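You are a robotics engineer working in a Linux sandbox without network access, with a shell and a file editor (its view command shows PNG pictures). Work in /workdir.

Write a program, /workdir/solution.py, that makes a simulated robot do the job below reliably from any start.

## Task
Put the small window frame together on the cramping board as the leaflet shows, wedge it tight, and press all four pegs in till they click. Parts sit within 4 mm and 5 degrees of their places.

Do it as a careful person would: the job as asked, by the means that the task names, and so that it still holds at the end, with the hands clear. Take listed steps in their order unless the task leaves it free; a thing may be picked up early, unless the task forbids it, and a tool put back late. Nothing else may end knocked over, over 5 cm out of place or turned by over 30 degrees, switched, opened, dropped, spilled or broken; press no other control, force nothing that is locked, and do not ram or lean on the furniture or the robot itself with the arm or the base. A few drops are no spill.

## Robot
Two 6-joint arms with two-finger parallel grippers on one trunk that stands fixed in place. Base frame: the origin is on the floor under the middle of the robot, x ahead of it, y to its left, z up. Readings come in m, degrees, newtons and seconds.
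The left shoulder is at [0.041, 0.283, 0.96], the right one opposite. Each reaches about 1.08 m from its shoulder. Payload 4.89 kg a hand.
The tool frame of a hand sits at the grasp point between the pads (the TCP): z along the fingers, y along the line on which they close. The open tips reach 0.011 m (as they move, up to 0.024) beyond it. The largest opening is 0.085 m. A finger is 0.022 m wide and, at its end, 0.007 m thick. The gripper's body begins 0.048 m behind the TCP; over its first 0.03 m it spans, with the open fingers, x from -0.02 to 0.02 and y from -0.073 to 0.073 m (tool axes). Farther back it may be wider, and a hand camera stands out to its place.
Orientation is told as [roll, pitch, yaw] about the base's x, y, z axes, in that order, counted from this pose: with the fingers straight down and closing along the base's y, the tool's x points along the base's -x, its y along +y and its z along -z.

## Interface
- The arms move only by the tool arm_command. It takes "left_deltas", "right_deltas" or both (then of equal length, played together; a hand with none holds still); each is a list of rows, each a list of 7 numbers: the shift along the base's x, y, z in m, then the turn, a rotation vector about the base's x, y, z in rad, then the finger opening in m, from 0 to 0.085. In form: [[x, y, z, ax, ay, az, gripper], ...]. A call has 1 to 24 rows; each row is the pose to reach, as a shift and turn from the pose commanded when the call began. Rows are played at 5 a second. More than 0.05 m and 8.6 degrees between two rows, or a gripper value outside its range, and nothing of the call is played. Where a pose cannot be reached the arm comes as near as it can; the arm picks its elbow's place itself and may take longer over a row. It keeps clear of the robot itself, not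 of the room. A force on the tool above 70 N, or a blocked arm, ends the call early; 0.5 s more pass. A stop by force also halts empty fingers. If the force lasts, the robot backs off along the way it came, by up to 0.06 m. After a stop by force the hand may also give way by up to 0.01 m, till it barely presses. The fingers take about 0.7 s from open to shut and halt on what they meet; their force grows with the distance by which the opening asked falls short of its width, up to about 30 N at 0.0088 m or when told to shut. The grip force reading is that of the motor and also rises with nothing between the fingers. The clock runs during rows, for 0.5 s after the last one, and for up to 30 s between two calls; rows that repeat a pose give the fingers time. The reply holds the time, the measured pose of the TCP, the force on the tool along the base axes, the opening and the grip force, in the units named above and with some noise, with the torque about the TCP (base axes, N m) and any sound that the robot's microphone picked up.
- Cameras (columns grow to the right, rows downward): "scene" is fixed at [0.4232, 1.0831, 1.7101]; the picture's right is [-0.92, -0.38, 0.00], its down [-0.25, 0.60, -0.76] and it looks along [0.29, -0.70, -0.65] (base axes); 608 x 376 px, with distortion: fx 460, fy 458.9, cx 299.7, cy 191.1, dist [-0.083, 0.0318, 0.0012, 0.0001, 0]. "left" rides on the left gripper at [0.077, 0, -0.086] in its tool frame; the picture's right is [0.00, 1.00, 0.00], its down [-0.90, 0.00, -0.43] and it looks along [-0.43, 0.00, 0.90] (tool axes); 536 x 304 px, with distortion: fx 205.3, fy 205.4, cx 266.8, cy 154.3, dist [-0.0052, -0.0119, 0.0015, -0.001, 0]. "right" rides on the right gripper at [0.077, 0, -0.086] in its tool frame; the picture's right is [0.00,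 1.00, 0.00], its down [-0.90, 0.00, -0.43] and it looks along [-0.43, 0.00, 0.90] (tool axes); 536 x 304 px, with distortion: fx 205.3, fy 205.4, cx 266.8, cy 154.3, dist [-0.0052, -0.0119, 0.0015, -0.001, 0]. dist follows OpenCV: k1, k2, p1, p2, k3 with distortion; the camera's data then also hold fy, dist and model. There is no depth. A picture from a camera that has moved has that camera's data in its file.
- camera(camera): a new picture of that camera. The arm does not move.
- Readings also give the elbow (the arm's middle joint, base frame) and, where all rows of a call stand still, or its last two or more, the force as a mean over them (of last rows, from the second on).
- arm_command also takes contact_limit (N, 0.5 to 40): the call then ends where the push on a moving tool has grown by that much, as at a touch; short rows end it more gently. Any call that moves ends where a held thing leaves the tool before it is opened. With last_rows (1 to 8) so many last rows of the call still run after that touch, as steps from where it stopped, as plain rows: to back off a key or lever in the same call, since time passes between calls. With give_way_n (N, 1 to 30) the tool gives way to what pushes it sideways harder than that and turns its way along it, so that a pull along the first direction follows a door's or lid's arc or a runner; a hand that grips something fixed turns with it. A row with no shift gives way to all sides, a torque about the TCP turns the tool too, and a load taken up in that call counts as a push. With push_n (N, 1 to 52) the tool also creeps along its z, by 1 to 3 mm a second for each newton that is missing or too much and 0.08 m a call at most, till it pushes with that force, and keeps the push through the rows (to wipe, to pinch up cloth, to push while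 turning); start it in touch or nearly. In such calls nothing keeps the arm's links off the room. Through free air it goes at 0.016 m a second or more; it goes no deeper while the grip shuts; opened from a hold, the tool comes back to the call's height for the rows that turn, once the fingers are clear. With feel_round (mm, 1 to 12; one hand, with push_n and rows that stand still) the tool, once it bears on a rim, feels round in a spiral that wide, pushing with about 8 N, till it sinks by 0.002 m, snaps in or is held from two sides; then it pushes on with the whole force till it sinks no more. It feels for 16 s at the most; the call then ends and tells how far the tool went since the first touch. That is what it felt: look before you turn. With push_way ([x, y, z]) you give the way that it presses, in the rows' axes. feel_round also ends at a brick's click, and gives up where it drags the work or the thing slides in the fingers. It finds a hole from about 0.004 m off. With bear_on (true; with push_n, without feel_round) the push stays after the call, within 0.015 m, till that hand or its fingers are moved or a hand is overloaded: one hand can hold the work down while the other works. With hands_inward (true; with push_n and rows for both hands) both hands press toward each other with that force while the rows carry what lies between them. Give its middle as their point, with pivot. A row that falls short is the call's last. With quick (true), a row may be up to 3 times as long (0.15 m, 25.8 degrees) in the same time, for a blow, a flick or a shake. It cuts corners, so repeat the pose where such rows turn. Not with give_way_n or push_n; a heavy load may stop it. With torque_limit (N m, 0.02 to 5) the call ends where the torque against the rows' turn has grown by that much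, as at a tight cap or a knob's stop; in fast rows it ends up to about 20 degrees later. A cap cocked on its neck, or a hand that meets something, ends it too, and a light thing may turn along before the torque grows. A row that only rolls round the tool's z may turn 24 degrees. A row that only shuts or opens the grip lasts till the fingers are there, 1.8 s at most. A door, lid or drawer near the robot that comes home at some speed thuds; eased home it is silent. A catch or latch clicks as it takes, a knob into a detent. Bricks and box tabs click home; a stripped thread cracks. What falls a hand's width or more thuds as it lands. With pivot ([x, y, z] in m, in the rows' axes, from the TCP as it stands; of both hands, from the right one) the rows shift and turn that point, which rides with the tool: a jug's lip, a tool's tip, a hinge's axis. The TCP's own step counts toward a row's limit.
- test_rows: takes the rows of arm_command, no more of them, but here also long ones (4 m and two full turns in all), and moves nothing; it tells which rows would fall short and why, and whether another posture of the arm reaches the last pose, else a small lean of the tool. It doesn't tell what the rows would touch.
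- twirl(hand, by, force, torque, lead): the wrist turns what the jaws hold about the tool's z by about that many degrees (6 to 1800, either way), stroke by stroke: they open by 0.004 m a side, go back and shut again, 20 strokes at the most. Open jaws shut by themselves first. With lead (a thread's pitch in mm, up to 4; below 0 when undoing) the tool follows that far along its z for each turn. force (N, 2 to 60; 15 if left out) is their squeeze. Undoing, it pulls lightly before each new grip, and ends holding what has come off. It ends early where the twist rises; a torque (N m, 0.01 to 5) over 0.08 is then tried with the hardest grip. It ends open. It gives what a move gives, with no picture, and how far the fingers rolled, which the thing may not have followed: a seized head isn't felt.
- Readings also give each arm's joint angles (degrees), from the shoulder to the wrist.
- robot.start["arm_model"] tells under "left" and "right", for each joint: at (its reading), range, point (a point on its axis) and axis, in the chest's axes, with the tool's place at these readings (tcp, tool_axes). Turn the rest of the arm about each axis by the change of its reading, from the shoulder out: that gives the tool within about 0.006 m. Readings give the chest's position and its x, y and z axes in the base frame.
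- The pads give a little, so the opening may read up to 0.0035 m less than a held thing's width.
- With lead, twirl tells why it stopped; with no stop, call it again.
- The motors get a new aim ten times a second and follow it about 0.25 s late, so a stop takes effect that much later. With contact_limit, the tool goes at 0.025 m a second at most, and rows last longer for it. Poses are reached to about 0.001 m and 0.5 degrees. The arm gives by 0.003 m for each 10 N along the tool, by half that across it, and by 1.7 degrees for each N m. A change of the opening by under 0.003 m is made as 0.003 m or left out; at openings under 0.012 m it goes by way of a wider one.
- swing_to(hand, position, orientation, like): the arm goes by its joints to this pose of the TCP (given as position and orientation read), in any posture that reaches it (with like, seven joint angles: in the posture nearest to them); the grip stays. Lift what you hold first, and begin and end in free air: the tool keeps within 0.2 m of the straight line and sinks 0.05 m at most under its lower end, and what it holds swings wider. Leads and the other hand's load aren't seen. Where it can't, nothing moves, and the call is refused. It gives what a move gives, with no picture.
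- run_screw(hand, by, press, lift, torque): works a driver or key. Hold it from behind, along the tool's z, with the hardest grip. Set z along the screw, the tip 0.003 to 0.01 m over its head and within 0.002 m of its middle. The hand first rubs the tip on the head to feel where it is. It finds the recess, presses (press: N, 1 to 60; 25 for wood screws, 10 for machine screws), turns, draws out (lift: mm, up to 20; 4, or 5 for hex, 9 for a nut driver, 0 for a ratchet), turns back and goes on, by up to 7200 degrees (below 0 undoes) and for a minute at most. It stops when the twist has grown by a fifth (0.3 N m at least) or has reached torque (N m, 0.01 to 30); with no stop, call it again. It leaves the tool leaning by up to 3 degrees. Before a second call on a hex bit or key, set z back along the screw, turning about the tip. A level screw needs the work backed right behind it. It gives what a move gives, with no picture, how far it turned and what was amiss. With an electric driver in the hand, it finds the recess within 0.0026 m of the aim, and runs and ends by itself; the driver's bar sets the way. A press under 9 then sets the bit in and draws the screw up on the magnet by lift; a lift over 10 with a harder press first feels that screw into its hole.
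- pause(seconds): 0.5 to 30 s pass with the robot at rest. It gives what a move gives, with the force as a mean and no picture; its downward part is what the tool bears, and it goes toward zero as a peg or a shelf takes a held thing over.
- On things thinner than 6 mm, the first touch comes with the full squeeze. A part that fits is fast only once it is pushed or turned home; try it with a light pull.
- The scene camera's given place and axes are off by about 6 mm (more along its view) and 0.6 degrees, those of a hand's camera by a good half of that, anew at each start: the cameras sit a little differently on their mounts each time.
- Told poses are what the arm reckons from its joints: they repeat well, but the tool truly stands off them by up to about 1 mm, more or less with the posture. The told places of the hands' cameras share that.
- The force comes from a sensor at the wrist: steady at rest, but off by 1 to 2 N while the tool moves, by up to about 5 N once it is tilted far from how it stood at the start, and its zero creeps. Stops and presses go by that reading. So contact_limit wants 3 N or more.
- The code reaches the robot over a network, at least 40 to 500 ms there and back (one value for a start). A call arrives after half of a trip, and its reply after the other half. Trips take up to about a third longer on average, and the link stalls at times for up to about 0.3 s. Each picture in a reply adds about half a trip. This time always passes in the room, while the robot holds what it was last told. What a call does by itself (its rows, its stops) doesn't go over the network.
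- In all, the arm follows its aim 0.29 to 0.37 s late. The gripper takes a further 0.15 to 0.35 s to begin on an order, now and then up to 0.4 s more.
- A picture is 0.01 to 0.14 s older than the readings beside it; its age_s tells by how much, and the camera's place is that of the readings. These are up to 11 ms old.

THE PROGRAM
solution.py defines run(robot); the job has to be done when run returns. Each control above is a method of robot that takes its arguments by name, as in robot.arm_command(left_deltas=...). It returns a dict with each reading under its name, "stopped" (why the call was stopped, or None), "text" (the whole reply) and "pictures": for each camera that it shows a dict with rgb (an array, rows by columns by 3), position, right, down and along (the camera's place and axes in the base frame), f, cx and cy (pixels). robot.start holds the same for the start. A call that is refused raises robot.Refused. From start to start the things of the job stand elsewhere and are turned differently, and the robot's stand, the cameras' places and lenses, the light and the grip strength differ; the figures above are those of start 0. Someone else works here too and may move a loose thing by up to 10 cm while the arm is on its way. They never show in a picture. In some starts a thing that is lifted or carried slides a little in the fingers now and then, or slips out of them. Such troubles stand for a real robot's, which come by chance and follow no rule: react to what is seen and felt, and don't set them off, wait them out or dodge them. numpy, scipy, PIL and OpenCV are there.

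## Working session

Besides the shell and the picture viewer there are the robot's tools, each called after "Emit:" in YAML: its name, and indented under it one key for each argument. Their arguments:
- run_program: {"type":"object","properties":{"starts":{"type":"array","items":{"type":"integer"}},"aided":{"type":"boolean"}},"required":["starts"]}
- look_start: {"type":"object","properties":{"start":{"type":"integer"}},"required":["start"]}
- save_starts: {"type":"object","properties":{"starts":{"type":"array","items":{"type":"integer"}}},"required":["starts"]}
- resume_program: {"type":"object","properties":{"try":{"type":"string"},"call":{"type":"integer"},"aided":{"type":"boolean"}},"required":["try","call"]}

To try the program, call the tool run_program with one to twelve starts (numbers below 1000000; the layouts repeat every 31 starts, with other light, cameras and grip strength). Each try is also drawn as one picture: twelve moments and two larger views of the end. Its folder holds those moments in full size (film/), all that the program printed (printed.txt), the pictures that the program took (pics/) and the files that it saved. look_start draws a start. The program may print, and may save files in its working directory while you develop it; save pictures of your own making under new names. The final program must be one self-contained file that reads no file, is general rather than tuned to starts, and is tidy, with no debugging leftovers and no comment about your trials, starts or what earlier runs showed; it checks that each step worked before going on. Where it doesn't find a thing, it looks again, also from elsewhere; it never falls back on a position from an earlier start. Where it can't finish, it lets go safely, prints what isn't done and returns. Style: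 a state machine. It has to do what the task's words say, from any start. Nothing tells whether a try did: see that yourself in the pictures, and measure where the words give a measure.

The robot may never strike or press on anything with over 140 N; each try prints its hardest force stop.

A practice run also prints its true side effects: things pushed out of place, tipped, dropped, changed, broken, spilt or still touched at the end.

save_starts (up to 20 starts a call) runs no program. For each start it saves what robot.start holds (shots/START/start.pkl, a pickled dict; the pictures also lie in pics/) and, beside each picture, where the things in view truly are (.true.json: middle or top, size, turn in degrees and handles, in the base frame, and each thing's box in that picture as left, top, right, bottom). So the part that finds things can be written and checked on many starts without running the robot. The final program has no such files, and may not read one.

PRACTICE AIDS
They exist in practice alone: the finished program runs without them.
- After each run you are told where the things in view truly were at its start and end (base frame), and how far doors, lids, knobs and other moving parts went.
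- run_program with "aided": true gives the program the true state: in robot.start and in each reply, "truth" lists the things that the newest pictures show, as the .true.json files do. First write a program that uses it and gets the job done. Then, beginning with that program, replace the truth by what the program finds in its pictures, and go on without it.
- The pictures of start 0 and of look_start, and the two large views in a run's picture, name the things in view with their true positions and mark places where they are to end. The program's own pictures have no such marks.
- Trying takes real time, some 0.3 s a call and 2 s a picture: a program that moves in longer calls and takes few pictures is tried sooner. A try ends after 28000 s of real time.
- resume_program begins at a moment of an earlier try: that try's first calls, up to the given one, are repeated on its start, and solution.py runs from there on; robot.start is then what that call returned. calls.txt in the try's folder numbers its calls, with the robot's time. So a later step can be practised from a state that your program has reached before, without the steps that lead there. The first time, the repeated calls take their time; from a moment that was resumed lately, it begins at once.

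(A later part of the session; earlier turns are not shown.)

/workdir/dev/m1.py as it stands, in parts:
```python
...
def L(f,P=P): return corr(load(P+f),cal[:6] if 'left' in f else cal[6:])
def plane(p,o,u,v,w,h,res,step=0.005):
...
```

```bash
cd /workdir && ls && ls runs runs/009_start0/pics && cat dev/geo.py dev/lib0.py
```

```text
dev
pics
runs
shots
solution.py
start0
v
runs:
002_start1
004_start0
005_start0
006_start0
007_start0
008_start0
009_start0

runs/009_start0/pics:
000_left.json
000_left.png
000_right.json
000_right.png
000_scene.json
000_scene.png
008_right.json
008_right.png
009_left.json
009_left.png
011_right.json
011_right.png
012_left.json
012_left.png
015_right.json
015_right.png
016_left.json
016_left.png
018_right.json
018_right.png
019_left.json
019_left.png
022_right.json
022_right.png
024_right.json
024_right.png
import numpy as np, cv2, pickle, json
def K(p): return np.array([[p['f'],0,p['cx']],[0,p.get('fy',p['f']),p['cy']],[0,0,1.]])
def Rc(p): return np.array([p['right'],p['down'],p['along']],float)
def proj(p,X):
    X=np.asarray(X,float).reshape(-1,3); c=(X-np.array(p['position']))@Rc(p).T
    return cv2.projectPoints(c,np.zeros(3),np.zeros(3),K(p),np.array(p['dist'],float))[0].reshape(-1,2)
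def rays(p,uv):
    n=cv2.undistortPoints(np.asarray(uv,float).reshape(-1,1,2),K(p),np.array(p['dist'],float)).reshape(-1,2)
    return np.c_[n,np.ones(len(n))]@Rc(p)
def onz(p,uv,z):
    r=rays(p,uv); o=np.array(p['position']); return o+r*((z-o[2])/r[:,2])[:,None]
def load(f):
    p=json.load(open(f+'.json')); p['rgb']=cv2.imread(f+'.png')[:,:,::-1].copy(); return p
def ortho(p,x0,x1,y0,y1,z,res=0.001):
    xs=np.arange(x1,x0,-res); ys=np.arange(y1,y0,-res)
    X,Y=np.meshgrid(xs,ys,indexing='ij'); P=np.stack([X,Y,np.full_like(X,z)],-1).reshape(-1,3)
    c=(P-np.array(p['position']))@Rc(p).T
    x=c[:,0]/c[:,2]; y=c[:,1]/c[:,2]; r2=x*x+y*y; k1,k2,p1,p2,k3=p['dist']
    d=1+k1*r2+k2*r2*r2
    u=p['f']*(x*d+2*p1*x*y+p2*(r2+2*x*x))+p['cx']; v=p['fy']*(y*d+p1*(r2+2*y*y)+2*p2*x*y)+p['cy']
    bad=(c[:,2]<=0)|(r2>3); u[bad]=-9
    return cv2.remap(p['rgb'],u.reshape(X.shape).astype('f4'),v.reshape(X.shape).astype('f4'),cv2.INTER_CUBIC)
import numpy as np, pickle
from scipy.spatial.transform import Rotation as Rot
R0=np.diag([-1.,1,-1])
def ori(r=0,p=0,y=0): return Rot.from_euler('xyz',[r,p,y],degrees=True).as_matrix()@R0
def stretch(h,p,R):
    s=1 if h=='left' else -1
    z=R[:,2]; W=np.array(p)-0.242*z-[0.06,0.42*s,0.96]
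    r=np.hypot(W[0],W[1]); a=np.arctan2(W[1],W[0])+s*np.arcsin(0.0/r-0.0)*0
    a=np.arctan2(W[1],W[0])+s*np.arcsin(0.1333/r)
    n=np.array([-np.sin(a),np.cos(a),0]); u=np.array([np.cos(a),np.sin(a),0])
    k=np.cross(z,n); k/=np.linalg.norm(k)
    P=W-0.1*k
    return np.hypot(P@u,P[2])
class Arm:
    def __init__(s,robot,h):
        s.r=robot; s.h=h; s.sync(robot.start); s.g=min(0.085,robot.start[h+'_width'])
    def sync(s,rep):
        s.p=np.array(rep[s.h+'_position']); s.R=ori(*rep[s.h+'_orientation'])
    def go(s,p=None,R=None,g=None,step=0.045,hold=1,**kw):
        p=s.p if p is None else np.array(p,float); R=s.R if R is None else R; g=s.g if g is None else g
        d=p-s.p; w=Rot.from_matrix(R@s.R.T).as_rotvec()
        n=int(max(1,np.ceil(np.linalg.norm(d)/step),np.ceil(np.degrees(np.linalg.norm(w))/8)))
        fr=[(i+1)/n for i in range(n)]+[1]*hold; f0=0
        while fr:
            ch,fr=fr[:24],fr[24:]
            rep=s.r.arm_command(**{s.h+'_deltas':[[*(d*(f-f0)),*(w*(f-f0)),g] for f in ch]},**kw); f0=ch[-1]
            if rep['stopped'] or 'out of reach' in rep['text']:
                print('STOP',rep['stopped'],rep['text'].split('\n')[-5:]); s.sync(rep); s.g=g; return rep
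        s.p,s.R,s.g=p,R,g
        return rep
```

```bash
cd /workdir && cat runs/007_start0/solution.py | head -300
```

```text
import numpy as np, pickle
from scipy.spatial.transform import Rotation as Rot
R0=np.diag([-1.,1,-1])
def ori(r=0,p=0,y=0): return Rot.from_euler('xyz',[r,p,y],degrees=True).as_matrix()@R0
def stretch(h,p,R):
    s=1 if h=='left' else -1
    z=R[:,2]; W=np.array(p)-0.242*z-[0.06,0.42*s,0.96]
    r=np.hypot(W[0],W[1]); a=np.arctan2(W[1],W[0])+s*np.arcsin(0.0/r-0.0)*0
    a=np.arctan2(W[1],W[0])+s*np.arcsin(0.1333/r)
    n=np.array([-np.sin(a),np.cos(a),0]); u=np.array([np.cos(a),np.sin(a),0])
    k=np.cross(z,n); k/=np.linalg.norm(k)
    P=W-0.1*k
    return np.hypot(P@u,P[2])
class Arm:
    def __init__(s,robot,h):
        s.r=robot; s.h=h; s.sync(robot.start); s.g=min(0.085,robot.start[h+'_width'])
    def sync(s,rep):
        s.p=np.array(rep[s.h+'_position']); s.R=ori(*rep[s.h+'_orientation'])
    def go(s,p=None,R=None,g=None,step=0.045,hold=1,**kw):
        p=s.p if p is None else np.array(p,float); R=s.R if R is None else R; g=s.g if g is None else g
        d=p-s.p; w=Rot.from_matrix(R@s.R.T).as_rotvec()
        n=int(max(1,np.ceil(np.linalg.norm(d)/step),np.ceil(np.degrees(np.linalg.norm(w))/8)))
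        fr=[(i+1)/n for i in range(n)]+[1]*hold; f0=0
        while fr:
            ch,fr=fr[:24],fr[24:]
            rep=s.r.arm_command(**{s.h+'_deltas':[[*(d*(f-f0)),*(w*(f-f0)),g] for f in ch]},**kw); f0=ch[-1]
            if rep['stopped'] or 'out of reach' in rep['text']:
                s.sync(rep); s.g=g; return rep
        s.p,s.R,s.g=p,R,g
        return rep
B=np.array([0.8023,0.0189,0.762])
def ext(w): return 0.011+np.sqrt(0.0575**2-(w/2-0.0055)**2)-0.044
def T(yaw,t=0): return ori(0,-t,yaw)
def tip(p,R,w): return np.array(p)-R[:,2]*ext(w)
def run(robot):
    L=Arm(robot,'left'); Rr=Arm(robot,'right')
    def say(tag,A,rep):
        h=A.h; extra=[l[:70] for l in rep['text'].split('\n') if not l.startswith(('time','left_','right_','chest','left joints','right joints','stops so','hardest'))]
        print(tag,rep['time'],rep[h+'_position'],'cmd',np.round(A.p,4),'F',rep[h+'_ft_force'],'w',rep[h+'_width'],extra,[(k,rep[k]) for k in rep if 'sound' in k]); return rep
    def truth(A,name):
        r=robot.camera(camera=A.h); ts=[t for t in r['truth'] if t['name']==name]
        print('   ',[(t['centre'],t['yaw'],t['tilt']) for t in ts]); return ts
    def near(A,name,p):
        return min(truth(A,name) or [{'centre':[*p[:2],0.77]}],key=lambda t:np.linalg.norm(np.array(t['centre'][:2])-p[:2]))
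    up=lambda h:np.array([0,0,h])
    def pick(A,name,p,w,yaw,t,ztip,m=0.006,off=(0,0),zs=0.83):
      for k in range(3):
        R=T(yaw,t); A.go([p[0],p[1],max(A.p[2],zs+0.03)],R,w+2*m); A.go([p[0]-0.02*(t>15),p[1],zs])
        c=near(A,name,p)['centre']; q=tip([c[0]+off[0],c[1]+off[1],ztip],R,w)
        A.go([q[0],q[1],zs]); say('down',A,A.go(q,step=0.01)); say('grip',A,A.go(g=0,hold=2)); rep=say('lift',A,A.go(q+up(0.07),step=0.02))
        if not rep['stopped'] and rep[A.h+'_width']>w-0.004: return
    pick(L,'frame stile',[0.797,0.356],0.04,1,12,0.749)
    R=T(-90,12); q=tip(B+[0.085,-0.006,0.009],R,0.04)
    L.go([0.8,0.25,q[2]+0.05]); L.go([0.8,0.1,q[2]+0.05],R); L.go(q+up(0.04)); L.go(q+up(0.0005),step=0.01,hold=2)
    say('side',L,L.go(q+[0,0.01,0.0005],step=0.001,contact_limit=5)); L.go(g=0.052,hold=2)
    L.go(L.p+up(0.05))
    R=T(0,12); q=tip(B+[0.045,0,0.010],R,0.06); L.go(q+up(0.05),R,0.06); L.go(q,step=0.01)
    say('push',L,L.go(q+[0.04,0,0],step=0.002,contact_limit=10)); L.go(q); L.go(q+up(0.08)); truth(L,'frame stile')
    L.go([0.65,0.4,0.95],T(0))
    for p,yaw,y,t in (([0.728,-0.336],47,-0.095,0),([0.76,-0.2],2,0.095,25)):
        pick(Rr,'frame rail',p,0.044,yaw,t,0.749+0.005*(t>20),m=0.003)
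        R=T(0,t); q=tip(B+[0.030-0.04,y,0.009+0.005*(t>20)],R,0.044)
        Rr.go([0.76,y,q[2]+0.05],R); Rr.go(q,step=0.01)
        say('in',Rr,Rr.go(q+[0.043,0,0],step=0.002,hold=2,contact_limit=15))
        Rr.go(g=0.06,hold=2); Rr.go(Rr.p+up(0.07)); truth(Rr,'frame rail')
    Rr.go([0.65,-0.3,0.95],T(0))
    pick(L,'frame stile',[0.801,0.255],0.04,-14,0,0.749)
    R=T(90,0); q=tip(B+[-0.045-0.04,0,0.009],R,0.04)
    L.go([0.72,0.1,q[2]+0.05],R); L.go(q+up(0.04)); say('set',L,L.go(q,step=0.01,hold=2)); truth(L,'frame stile')
    for dx in (0.014,0.03,0.04,0.045): say('in',L,L.go(q+[dx,0,0],step=0.002,hold=2,contact_limit=20))
    say('open',L,L.go(g=0.06,hold=2)); L.go(L.p+up(0.08)); truth(L,'frame stile')
    L.go([0.65,0.4,0.95],T(0))
    for p,t,y in (([0.94,-0.216],10,0.085),([1.006,-0.205],25,-0.085)):
        pick(Rr,'round dog',p,0.024,0,t,0.778,zs=0.85); truth(Rr,'round dog')
        R=T(0,t); q=tip(B+[-0.0975,y,0.038],R,0.024)
        Rr.go(q+up(0.05)); Rr.go(q+up(0.003),step=0.02,hold=2); truth(Rr,'round dog')
        for dz in (-0.004,-0.014,-0.018,-0.022): say('dog',Rr,Rr.go(q+up(dz),step=0.002,hold=2,contact_limit=10))
        Rr.go(g=0.04,hold=2); Rr.go(Rr.p+up(0.06)); truth(Rr,'round dog')
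    Rr.go([0.65,-0.3,0.95],T(0))
    for p,yaw,y in (([0.875,0.472],18,0.085),([0.73,0.524],-32,-0.085)):
        u=np.array([np.cos(np.radians(yaw)),np.sin(np.radians(yaw))])
        pick(L,'cramp wedge',p,0.024,yaw,0,0.746,off=u*0.015); truth(L,'cramp wedge')
        R=T(-90-12,0); u=np.array([np.cos(np.radians(-102)),np.sin(np.radians(-102)),0])
        c=B+[-0.075,y-0.012,0.006]+0.05*u; q=tip(c+u*0.015,R,0.024)
        L.go([0.75,0.3,0.86],R); L.go(q+up(0.06)); say('set',L,L.go(q,step=0.01,hold=2)); L.go(g=0.034,hold=2); L.go(q+up(0.06)); truth(L,'cramp wedge')
        R=T(90,0); e=c+u*0.05; q=tip([e[0],e[1]-0.017,0.767],R,0); L.go(q+up(0.08),T(0),0.0); L.go(q+up(0.06),R); say('behind',L,L.go(q,step=0.01))
        q2=tip(B+[-0.080,y-0.05-0.011,0.005],R,0)
        for dy in (-0.015,-0.005,-0.002,0,0.002,0.004,0.006,0.008,0.010,0.012,0.015):
            rep=say('wedge %g'%dy,L,L.go(q2+[0,dy,0],step=0.002,hold=3))
            if rep['left_ft_force'][1]<-30: break
        L.go(L.p+[0,-0.012,0]); L.go(L.p+up(0.07)); truth(L,'cramp wedge'); L.go([0.75,0.3,0.9],T(0))
    L.go([0.65,0.4,0.95],T(0))
    for p,h,t in (([0.881,-0.275],(0.1,0.095),33),([0.871,-0.318],(0.1,-0.095),10),([0.861,-0.361],(-0.04,0.095),0),([0.851,-0.404],(-0.04,-0.095),0)):
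        yaw=0 if t<20 else 15
        pick(Rr,'frame peg',p,0.01,yaw-13*(t<20),t,0.786,zs=0.84); truth(Rr,'frame peg')
        R=T(yaw+15*(t>20),t); q=tip(B+[h[0],h[1],0.03+0.038],R,0.01)
        Rr.go(q+up(0.02),R); Rr.go(q+up(0.003),step=0.02,hold=2); truth(Rr,'frame peg')
        for dz in (-0.003,-0.008,-0.012,-0.016,-0.02,-0.024,-0.028):
            rep=say('peg %g'%dz,Rr,Rr.go(q+up(dz),step=0.002,hold=2))
            if rep['right_ft_force'][2]>10: break
        Rr.go(g=0.025,hold=2); Rr.go(q+up(0.03)); ts=near(Rr,'frame peg',B[:2]+h); Rr.go(g=0,hold=3)
        top=ts['centre'][2]+0.025; q=tip([*(B[:2]+h),top+0.011*np.sin(np.radians(t))],R,0)+np.array([R[0,0],R[1,0],0])*-0.011*(t>5)
        Rr.go(q+up(0.002),step=0.01)
        for dz in np.arange(0.002,0.04,0.003):
            rep=say('press %.3f'%dz,Rr,Rr.go(q-up(dz),step=0.002,hold=2))
            if rep['right_ft_force'][2]>45: break
        Rr.go(q+up(0.03)); truth(Rr,'frame peg')
    Rr.go([0.7,-0.1,0.95],T(0),0.085); robot.camera(camera='right')
```

```bash
cd /workdir && cat dev/mont.py && python dev/mont.py v/g9.png 3 1.0 0 runs/009_start0/pics/008_right.png runs/009_start0/pics/011_right.png runs/009_start0/pics/015_right.png runs/009_start0/pics/018_right.png runs/009_start0/pics/022_right.png runs/009_start0/pics/024_right.png runs/009_start0/pics/009_left.png runs/009_start0/pics/012_left.png runs/009_start0/pics/016_left.png runs/009_start0/pics/019_left.png; cat runs/009_start0/solution.py | tail -20
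```

```text
import sys,cv2,numpy as np
# mont.py out cols scale rot files...
out,cols,sc,rot=sys.argv[1],int(sys.argv[2]),float(sys.argv[3]),int(sys.argv[4])
ims=[]
for f in sys.argv[5:]:
    im=cv2.imread(f)
    if rot: im=im[::-1,::-1].copy()
    im=cv2.resize(im,None,fx=sc,fy=sc,interpolation=cv2.INTER_CUBIC if sc>1 else cv2.INTER_AREA)
    cv2.putText(im,'/'.join(f.split('/')[-3:]).replace('pics/',''),(3,14),0,0.45,(0,255,255),1); ims.append(im)
h=max(i.shape[0] for i in ims); w=max(i.shape[1] for i in ims)
ims=[cv2.copyMakeBorder(i,0,h-i.shape[0],0,w-i.shape[1],0) for i in ims]
while len(ims)%cols: ims.append(np.zeros_like(ims[0]))
cv2.imwrite(out,np.vstack([np.hstack(ims[i:i+cols]) for i in range(0,len(ims),cols)]))
        return rep
B=np.array([0.8023,0.0189,0.762])
def ext(w): return 0.011+np.sqrt(0.0575**2-(w/2-0.0055)**2)-0.044
def T(yaw,t=0): return ori(0,-t,yaw)
def tip(p,R,w): return np.array(p)-R[:,2]*ext(w)
up=lambda h:np.array([0,0,h])
def say(tag,A,rep):
    h=A.h; extra=[l[:70] for l in rep['text'].split('\n') if not l.startswith(('time','left_','right_','chest','left joints','right joints','stops so','hardest'))]
    print(tag,rep['time'],rep[h+'_position'],'F',rep[h+'_ft_force'],extra or ''); return rep
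def truth(robot,cam,*names):
    r=robot.camera(camera=cam); ts=[t for t in r['truth'] if t['name'] in names]
    print('   ',[(t['name'][-5:],t['centre'],t['yaw'],t['tilt']) for t in ts]); return ts
def run(robot):
    L=Arm(robot,'left'); Rr=Arm(robot,'right')
    L.go([0.68,0.10,0.95],T(90),0.085)
    Rr.go([0.68,-0.15,0.95],ori(0,0,0)); Rr.go([0.68,-0.15,1.0],ori(0,0,90)); Rr.go([0.68,-0.03,1.0],ori(0,-64,90))
    for g in (0.085,0.05,0.025,0.0):
        say('g',L,L.go(g=g,hold=3)); r=robot.camera(camera='right'); robot.camera(camera='left')
    L.go(R=T(0)); robot.camera(camera='right')
    L.go([0.68,0.10,0.89]); robot.camera(camera='right')
```

View /workdir/v/g9.png

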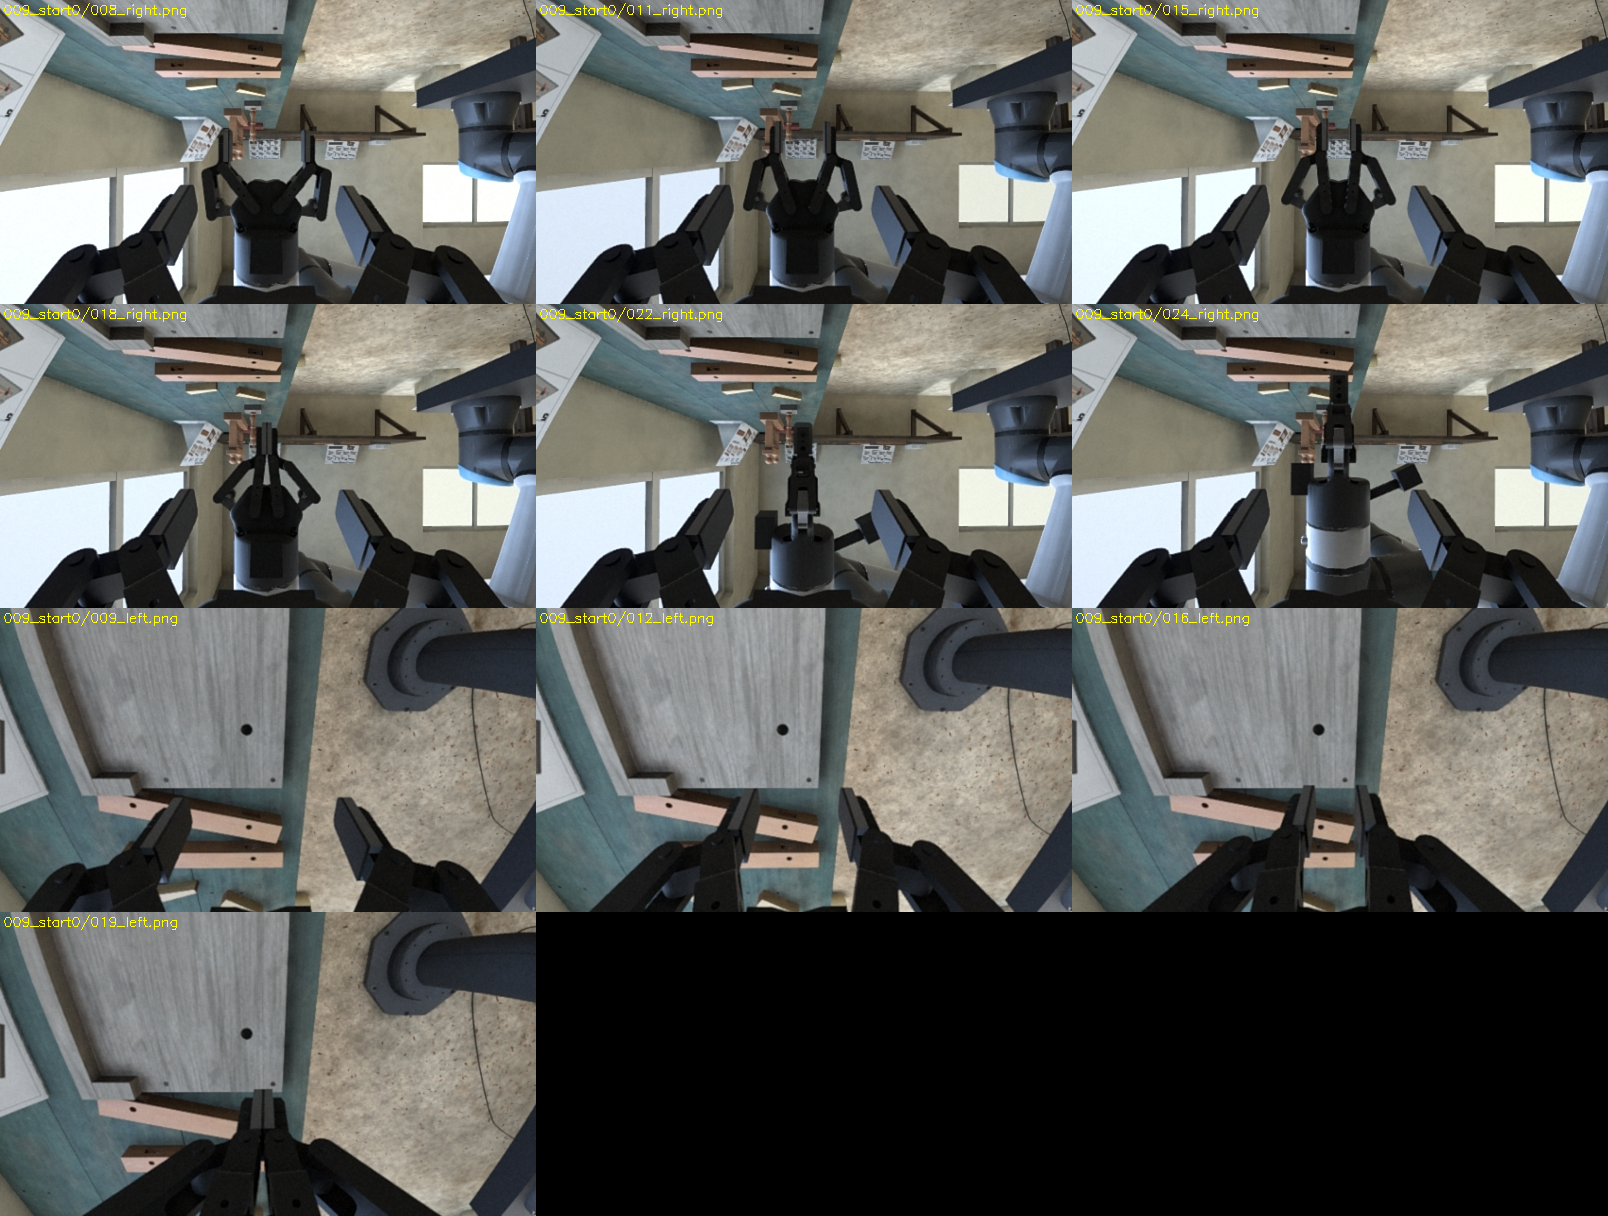

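```bash
cd /workdir && cat dev/m1.py dev/grid.py dev/ba0.py; cat runs/009_start0/printed.txt; cat runs/009_start0/pics/008_right.json
```

```text
from grid import *
from ba0 import corr,sample
cal=np.load('cal0.npy'); P='../runs/005_start0/pics/'
def L(f,P=P): return corr(load(P+f),cal[:6] if 'left' in f else cal[6:])
def plane(p,o,u,v,w,h,res,step=0.005):
    a=np.arange(0,w,res); b=np.arange(0,h,res); A,B=np.meshgrid(a,b)
    X=np.array(o)+A[...,None]*np.array(u)+B[...,None]*np.array(v)
    uv=proj(p,X).reshape(*A.shape,2).astype('f4'); im=cv2.remap(p['rgb'],uv[...,0],uv[...,1],cv2.INTER_CUBIC)[:,:,::-1].copy()
    im=(255*(im/255.)**0.6).astype('u1')
    if step:
      for x in np.arange(0,w,step):
        for y in np.arange(0,h,step): cv2.circle(im,(int(round(x/res)),int(round(y/res))),1,(0,0,255),-1)
    return im
if __name__=='__main__':
  a=og(L('020_left'),0.85,0.96,0.12,0.23,0.786,0.0002)
  b=og(L('072_right'),0.85,0.96,-0.22,-0.11,0.786,0.0002)
  c=og(L('020_left'),0.85,0.96,0.12,0.23,0.762,0.0002)
  d=og(L('062_right'),0.64,0.75,-0.23,-0.12,0.762,0.0002)
  e=og(L('023_left'),0.64,0.75,0.10,0.21,0.762,0.0002)
  g=og(L('027_left'),0.85,0.96,0.12,0.23,0.786,0.0002)
  f=lambda i:cv2.resize(i,(550,550))
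  # mortise: stile a side face
  u=np.array([0.18965,0.0022,0]);u/=np.linalg.norm(u); n=np.array([u[1],-u[0],0])
  o=np.array([.89108,.35048,.78])+n*0.015-u*0.03
  m=plane(L('020_left'),o,u,[0,0,-1],0.06,0.06,0.0001)
  dg=plane(L('076_right'),[0.94,-0.186,0.805],[0,-1,0],[0,0,-1],0.07,0.07,0.0001)
  dg2=plane(L('067_right'),[0.694,-0.168,0.785],[0,-1,0],[0,0,-1],0.06,0.06,0.0001)
  cv2.imwrite('../v/a.png',np.vstack([np.hstack([f(a),f(b),f(g)]),np.hstack([f(c),f(d),f(e)]),np.hstack([f(m),f(dg),f(dg2)])]))
from geo import *
def og(p,x0,x1,y0,y1,z,res,step=0.01):
    im=ortho(p,x0,x1,y0,y1,z,res)[:,:,::-1].copy()
    for x in np.arange(np.ceil(x0/step)*step,x1,step):
        r=int(round((x1-x)/res)); cv2.line(im,(0,r),(8,r),(0,255,255),1); cv2.putText(im,'%d'%round(x*1000),(9,r+4),0,0.35,(0,255,255),1)
        for y in np.arange(np.ceil(y0/step)*step,y1,step):
            c=int(round((y1-y)/res)); cv2.circle(im,(c,r),1,(0,0,255),-1)
    for y in np.arange(np.ceil(y0/step)*step,y1,step):
        c=int(round((y1-y)/res)); cv2.putText(im,'%d'%round(y*1000),(c-10,12),0,0.35,(0,255,255),1)
    return im
from geo import *
from scipy.optimize import least_squares
from scipy.spatial.transform import Rotation as Rot
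import glob,copy
def corr(p,d):
    q=dict(p); R=Rc(p); q['position']=np.array(p['position'])+d[:3]@R
    R2=Rot.from_rotvec(d[3:]).as_matrix().T@R; q['right'],q['down'],q['along']=R2; return q
def sample(g,uv):
    uv=uv.astype('f4'); return cv2.remap(g,uv[...,0],uv[...,1],cv2.INTER_CUBIC,borderValue=np.nan)
def disc(p,c,r,search=0.008):
    g=cv2.cvtColor(p['rgb'],cv2.COLOR_RGB2GRAY).astype('f4'); c=np.array(c,float)
    cc=(c-p['position'])@Rc(p).T
    if cc[2]<0.05 or np.hypot(*cc[:2])/cc[2]>1.5: return None
    res=0.0004; n=int((search+1.7*r)/res); a=np.arange(-n,n+1)*res
    X,Y=np.meshgrid(a,a,indexing='ij'); P=np.stack([X,Y,0*X],-1)+c
    im=sample(g,proj(p,P).reshape(*X.shape,2))
    if np.isnan(im).any(): return None
    m=int(1.7*r/res); k=np.hypot(*np.meshgrid(*[np.arange(-m,m+1)*res]*2)); t=np.clip((k-r)/0.001+.5,0,1).astype('f4')
    s=cv2.matchTemplate(im,t,cv2.TM_CCOEFF_NORMED); i,j=np.unravel_index(s.argmax(),s.shape)
    if s.max()<0.75: return None
    c=c+[a[i+m],a[j+m],0]
    th=np.linspace(0,2*np.pi,36,endpoint=False); u=np.stack([np.cos(th),np.sin(th),0*th],-1)
    rr=r+np.linspace(-0.003,0.003,41)
    pr=sample(g,proj(p,c+u[:,None]*rr[None,:,None]).reshape(36,41,2))
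    d=np.gradient(cv2.GaussianBlur(pr,(0,1),1.5,sigmaY=0.01),axis=1); w=np.maximum(d-0.5*d.max(1,keepdims=True),0)
    e=(w*rr).sum(1)/w.sum(1); A=np.c_[u[:,:2],np.ones(36)]
    x=np.linalg.lstsq(A,e,rcond=None)[0]; rs=e-A@x
    return proj(p,c+[x[0],x[1],0])[0],x[2],rs.std()
if __name__=='__main__':
  pts={'dl':([.704,.1,.76],.008),'dr':([.704,-.069,.76],.008),'s1':([.667,.18,.76],.004),'s2':([.667,-.147,.76],.004),'s3':([.831,.18,.76],.004),'s4':([.831,-.147,.76],.004),
   'a1':([.7,.348,.77],.005),'a2':([.888,.35,.77],.005),'b1':([.706,.271,.77],.005),'b2':([.889,.226,.77],.005),'r1':([.679,-.385,.761],.005),'r2':([.773,-.285,.761],.005),'p1':([.9,-.39,.764],.008),'p2':([.919,-.313,.764],.008)}
  names=list(pts); obs=[]
  for f in sorted(glob.glob('../runs/00[45]_start0/pics/*[t].png')):
    p=load(f[:-4]); h=0 if 'left' in f else 1
    if p['position'][2]>1.1: continue
    for i,k in enumerate(names):
        o=disc(p,*pts[k])
        if o and o[2]<0.0004: obs.append((p,h,i,o[0],o[1],f[-20:]))
  X0=np.array([pts[k][0] for k in names])
  def res(x):
    X=x[12:].reshape(-1,3)
    r=[proj(corr(p,x[6*h:6*h+6]),X[i])[0]-uv for p,h,i,uv,_,_ in obs]
    return np.r_[np.ravel(r)/0.3,x[:12]/np.tile([.003]*3+[.006]*3,2),(X-X0).ravel()/0.01,(X[6:10,2]-0.77)/0.0003]
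  s=least_squares(res,np.r_[np.zeros(12),X0.ravel()],loss='soft_l1',x_scale=0.001)
  print(len(obs),np.round(s.x[:12]*1000,2), np.std(s.fun[:2*len(obs)])*0.3)
  for i,k in enumerate(names): print(k,np.round(s.x[12+3*i:15+3*i]*1000,2),sum(o[2]==i for o in obs),np.round(np.mean([o[4] for o in obs if o[2]==i])*1000,2))
  np.save('cal0.npy',s.x[:12])
g 13.0 [0.68, 0.1001, 0.9501] F [0.0, -0.3, 0.1] 
g 15.6 [0.68, 0.1001, 0.9501] F [0.0, 0.0, 0.1] 
g 18.3 [0.68, 0.1001, 0.9501] F [0.2, -0.4, -0.1] 
g 20.8 [0.68, 0.1001, 0.9501] F [0.3, 0.1, -0.2] 
{"position": [0.6808, -0.1415, 0.9692], "right": [-1.0, -0.0031, -0.0036], "down": [-0.0037, 0.0111, 0.9999], "along": [-0.003, 0.9999, -0.0112], "f": 205.3, "cx": 266.8, "cy": 154.3, "fy": 205.4, "dist": [-0.0052, -0.0119, 0.0015, -0.001, 0], "model": "radial", "age_s": 0.078}
```

```bash
cd /workdir/dev && cat > m2.py <<'E'
from m1 import *
P9='../runs/009_start0/pics/'
ims=[]
for f,dy,z in (('008_right',-0.011,.95),('011_right',-0.011,.95),('015_right',-0.011,.95),('018_right',-0.011,.95),('022_right',-0.01,.95),('024_right',0,.89)):
    p=L(f,P9)
    im=plane(p,[0.68-0.08,0.10+dy,z+0.12],[1,0,0],[0,0,-1],0.16,0.15,0.0003,step=0.01)
    ims.append(im)
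cv2.imwrite('../v/a.png',np.vstack([np.hstack(ims[:3]),np.hstack(ims[3:])]))
E
python m2.py
```

```text
(no output)
```

View /workdir/v/a.png

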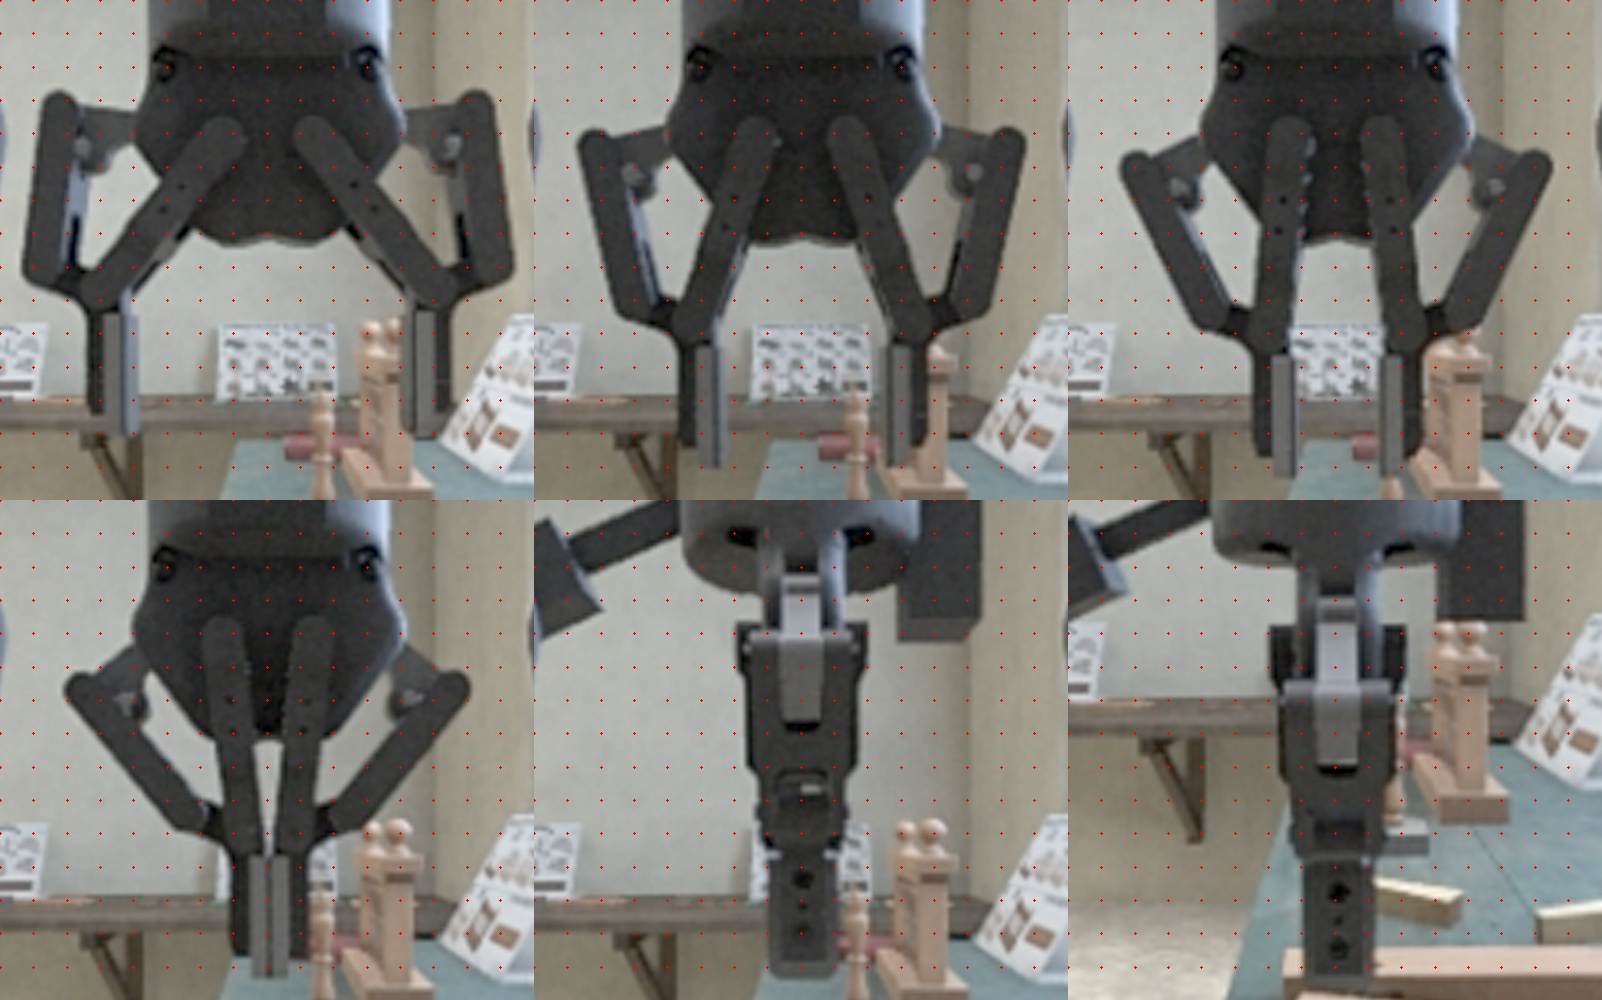

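```bash
cd /workdir
P=runs/007_start0/pics; python dev/mont.py v/a.png 3 1.0 0 $P/222_right.png $P/225_right.png $P/262_right.png $P/265_right.png $P/300_right.png $P/304_right.png $P/100_right.png $P/108_right.png $P/121_right.png $P/147_left.png $P/174_left.png $P/367_right.png; ls $P | grep png | tr '\n' ' '
```

```text
000_left.png 000_right.png 000_scene.png 003_left.png 026_left.png 031_right.png 044_right.png 048_right.png 061_right.png 066_left.png 076_left.png 085_left.png 090_right.png 096_right.png 100_right.png 108_right.png 111_right.png 117_right.png 121_right.png 129_right.png 133_left.png 141_left.png 147_left.png 154_left.png 174_left.png 179_left.png 184_left.png 191_left.png 211_left.png 217_right.png 222_right.png 225_right.png 236_right.png 253_right.png 257_right.png 262_right.png 265_right.png 276_right.png 292_right.png 295_right.png 300_right.png 304_right.png 314_right.png 329_right.png 332_right.png 337_right.png 341_right.png 351_right.png 365_right.png 367_right.png 
```

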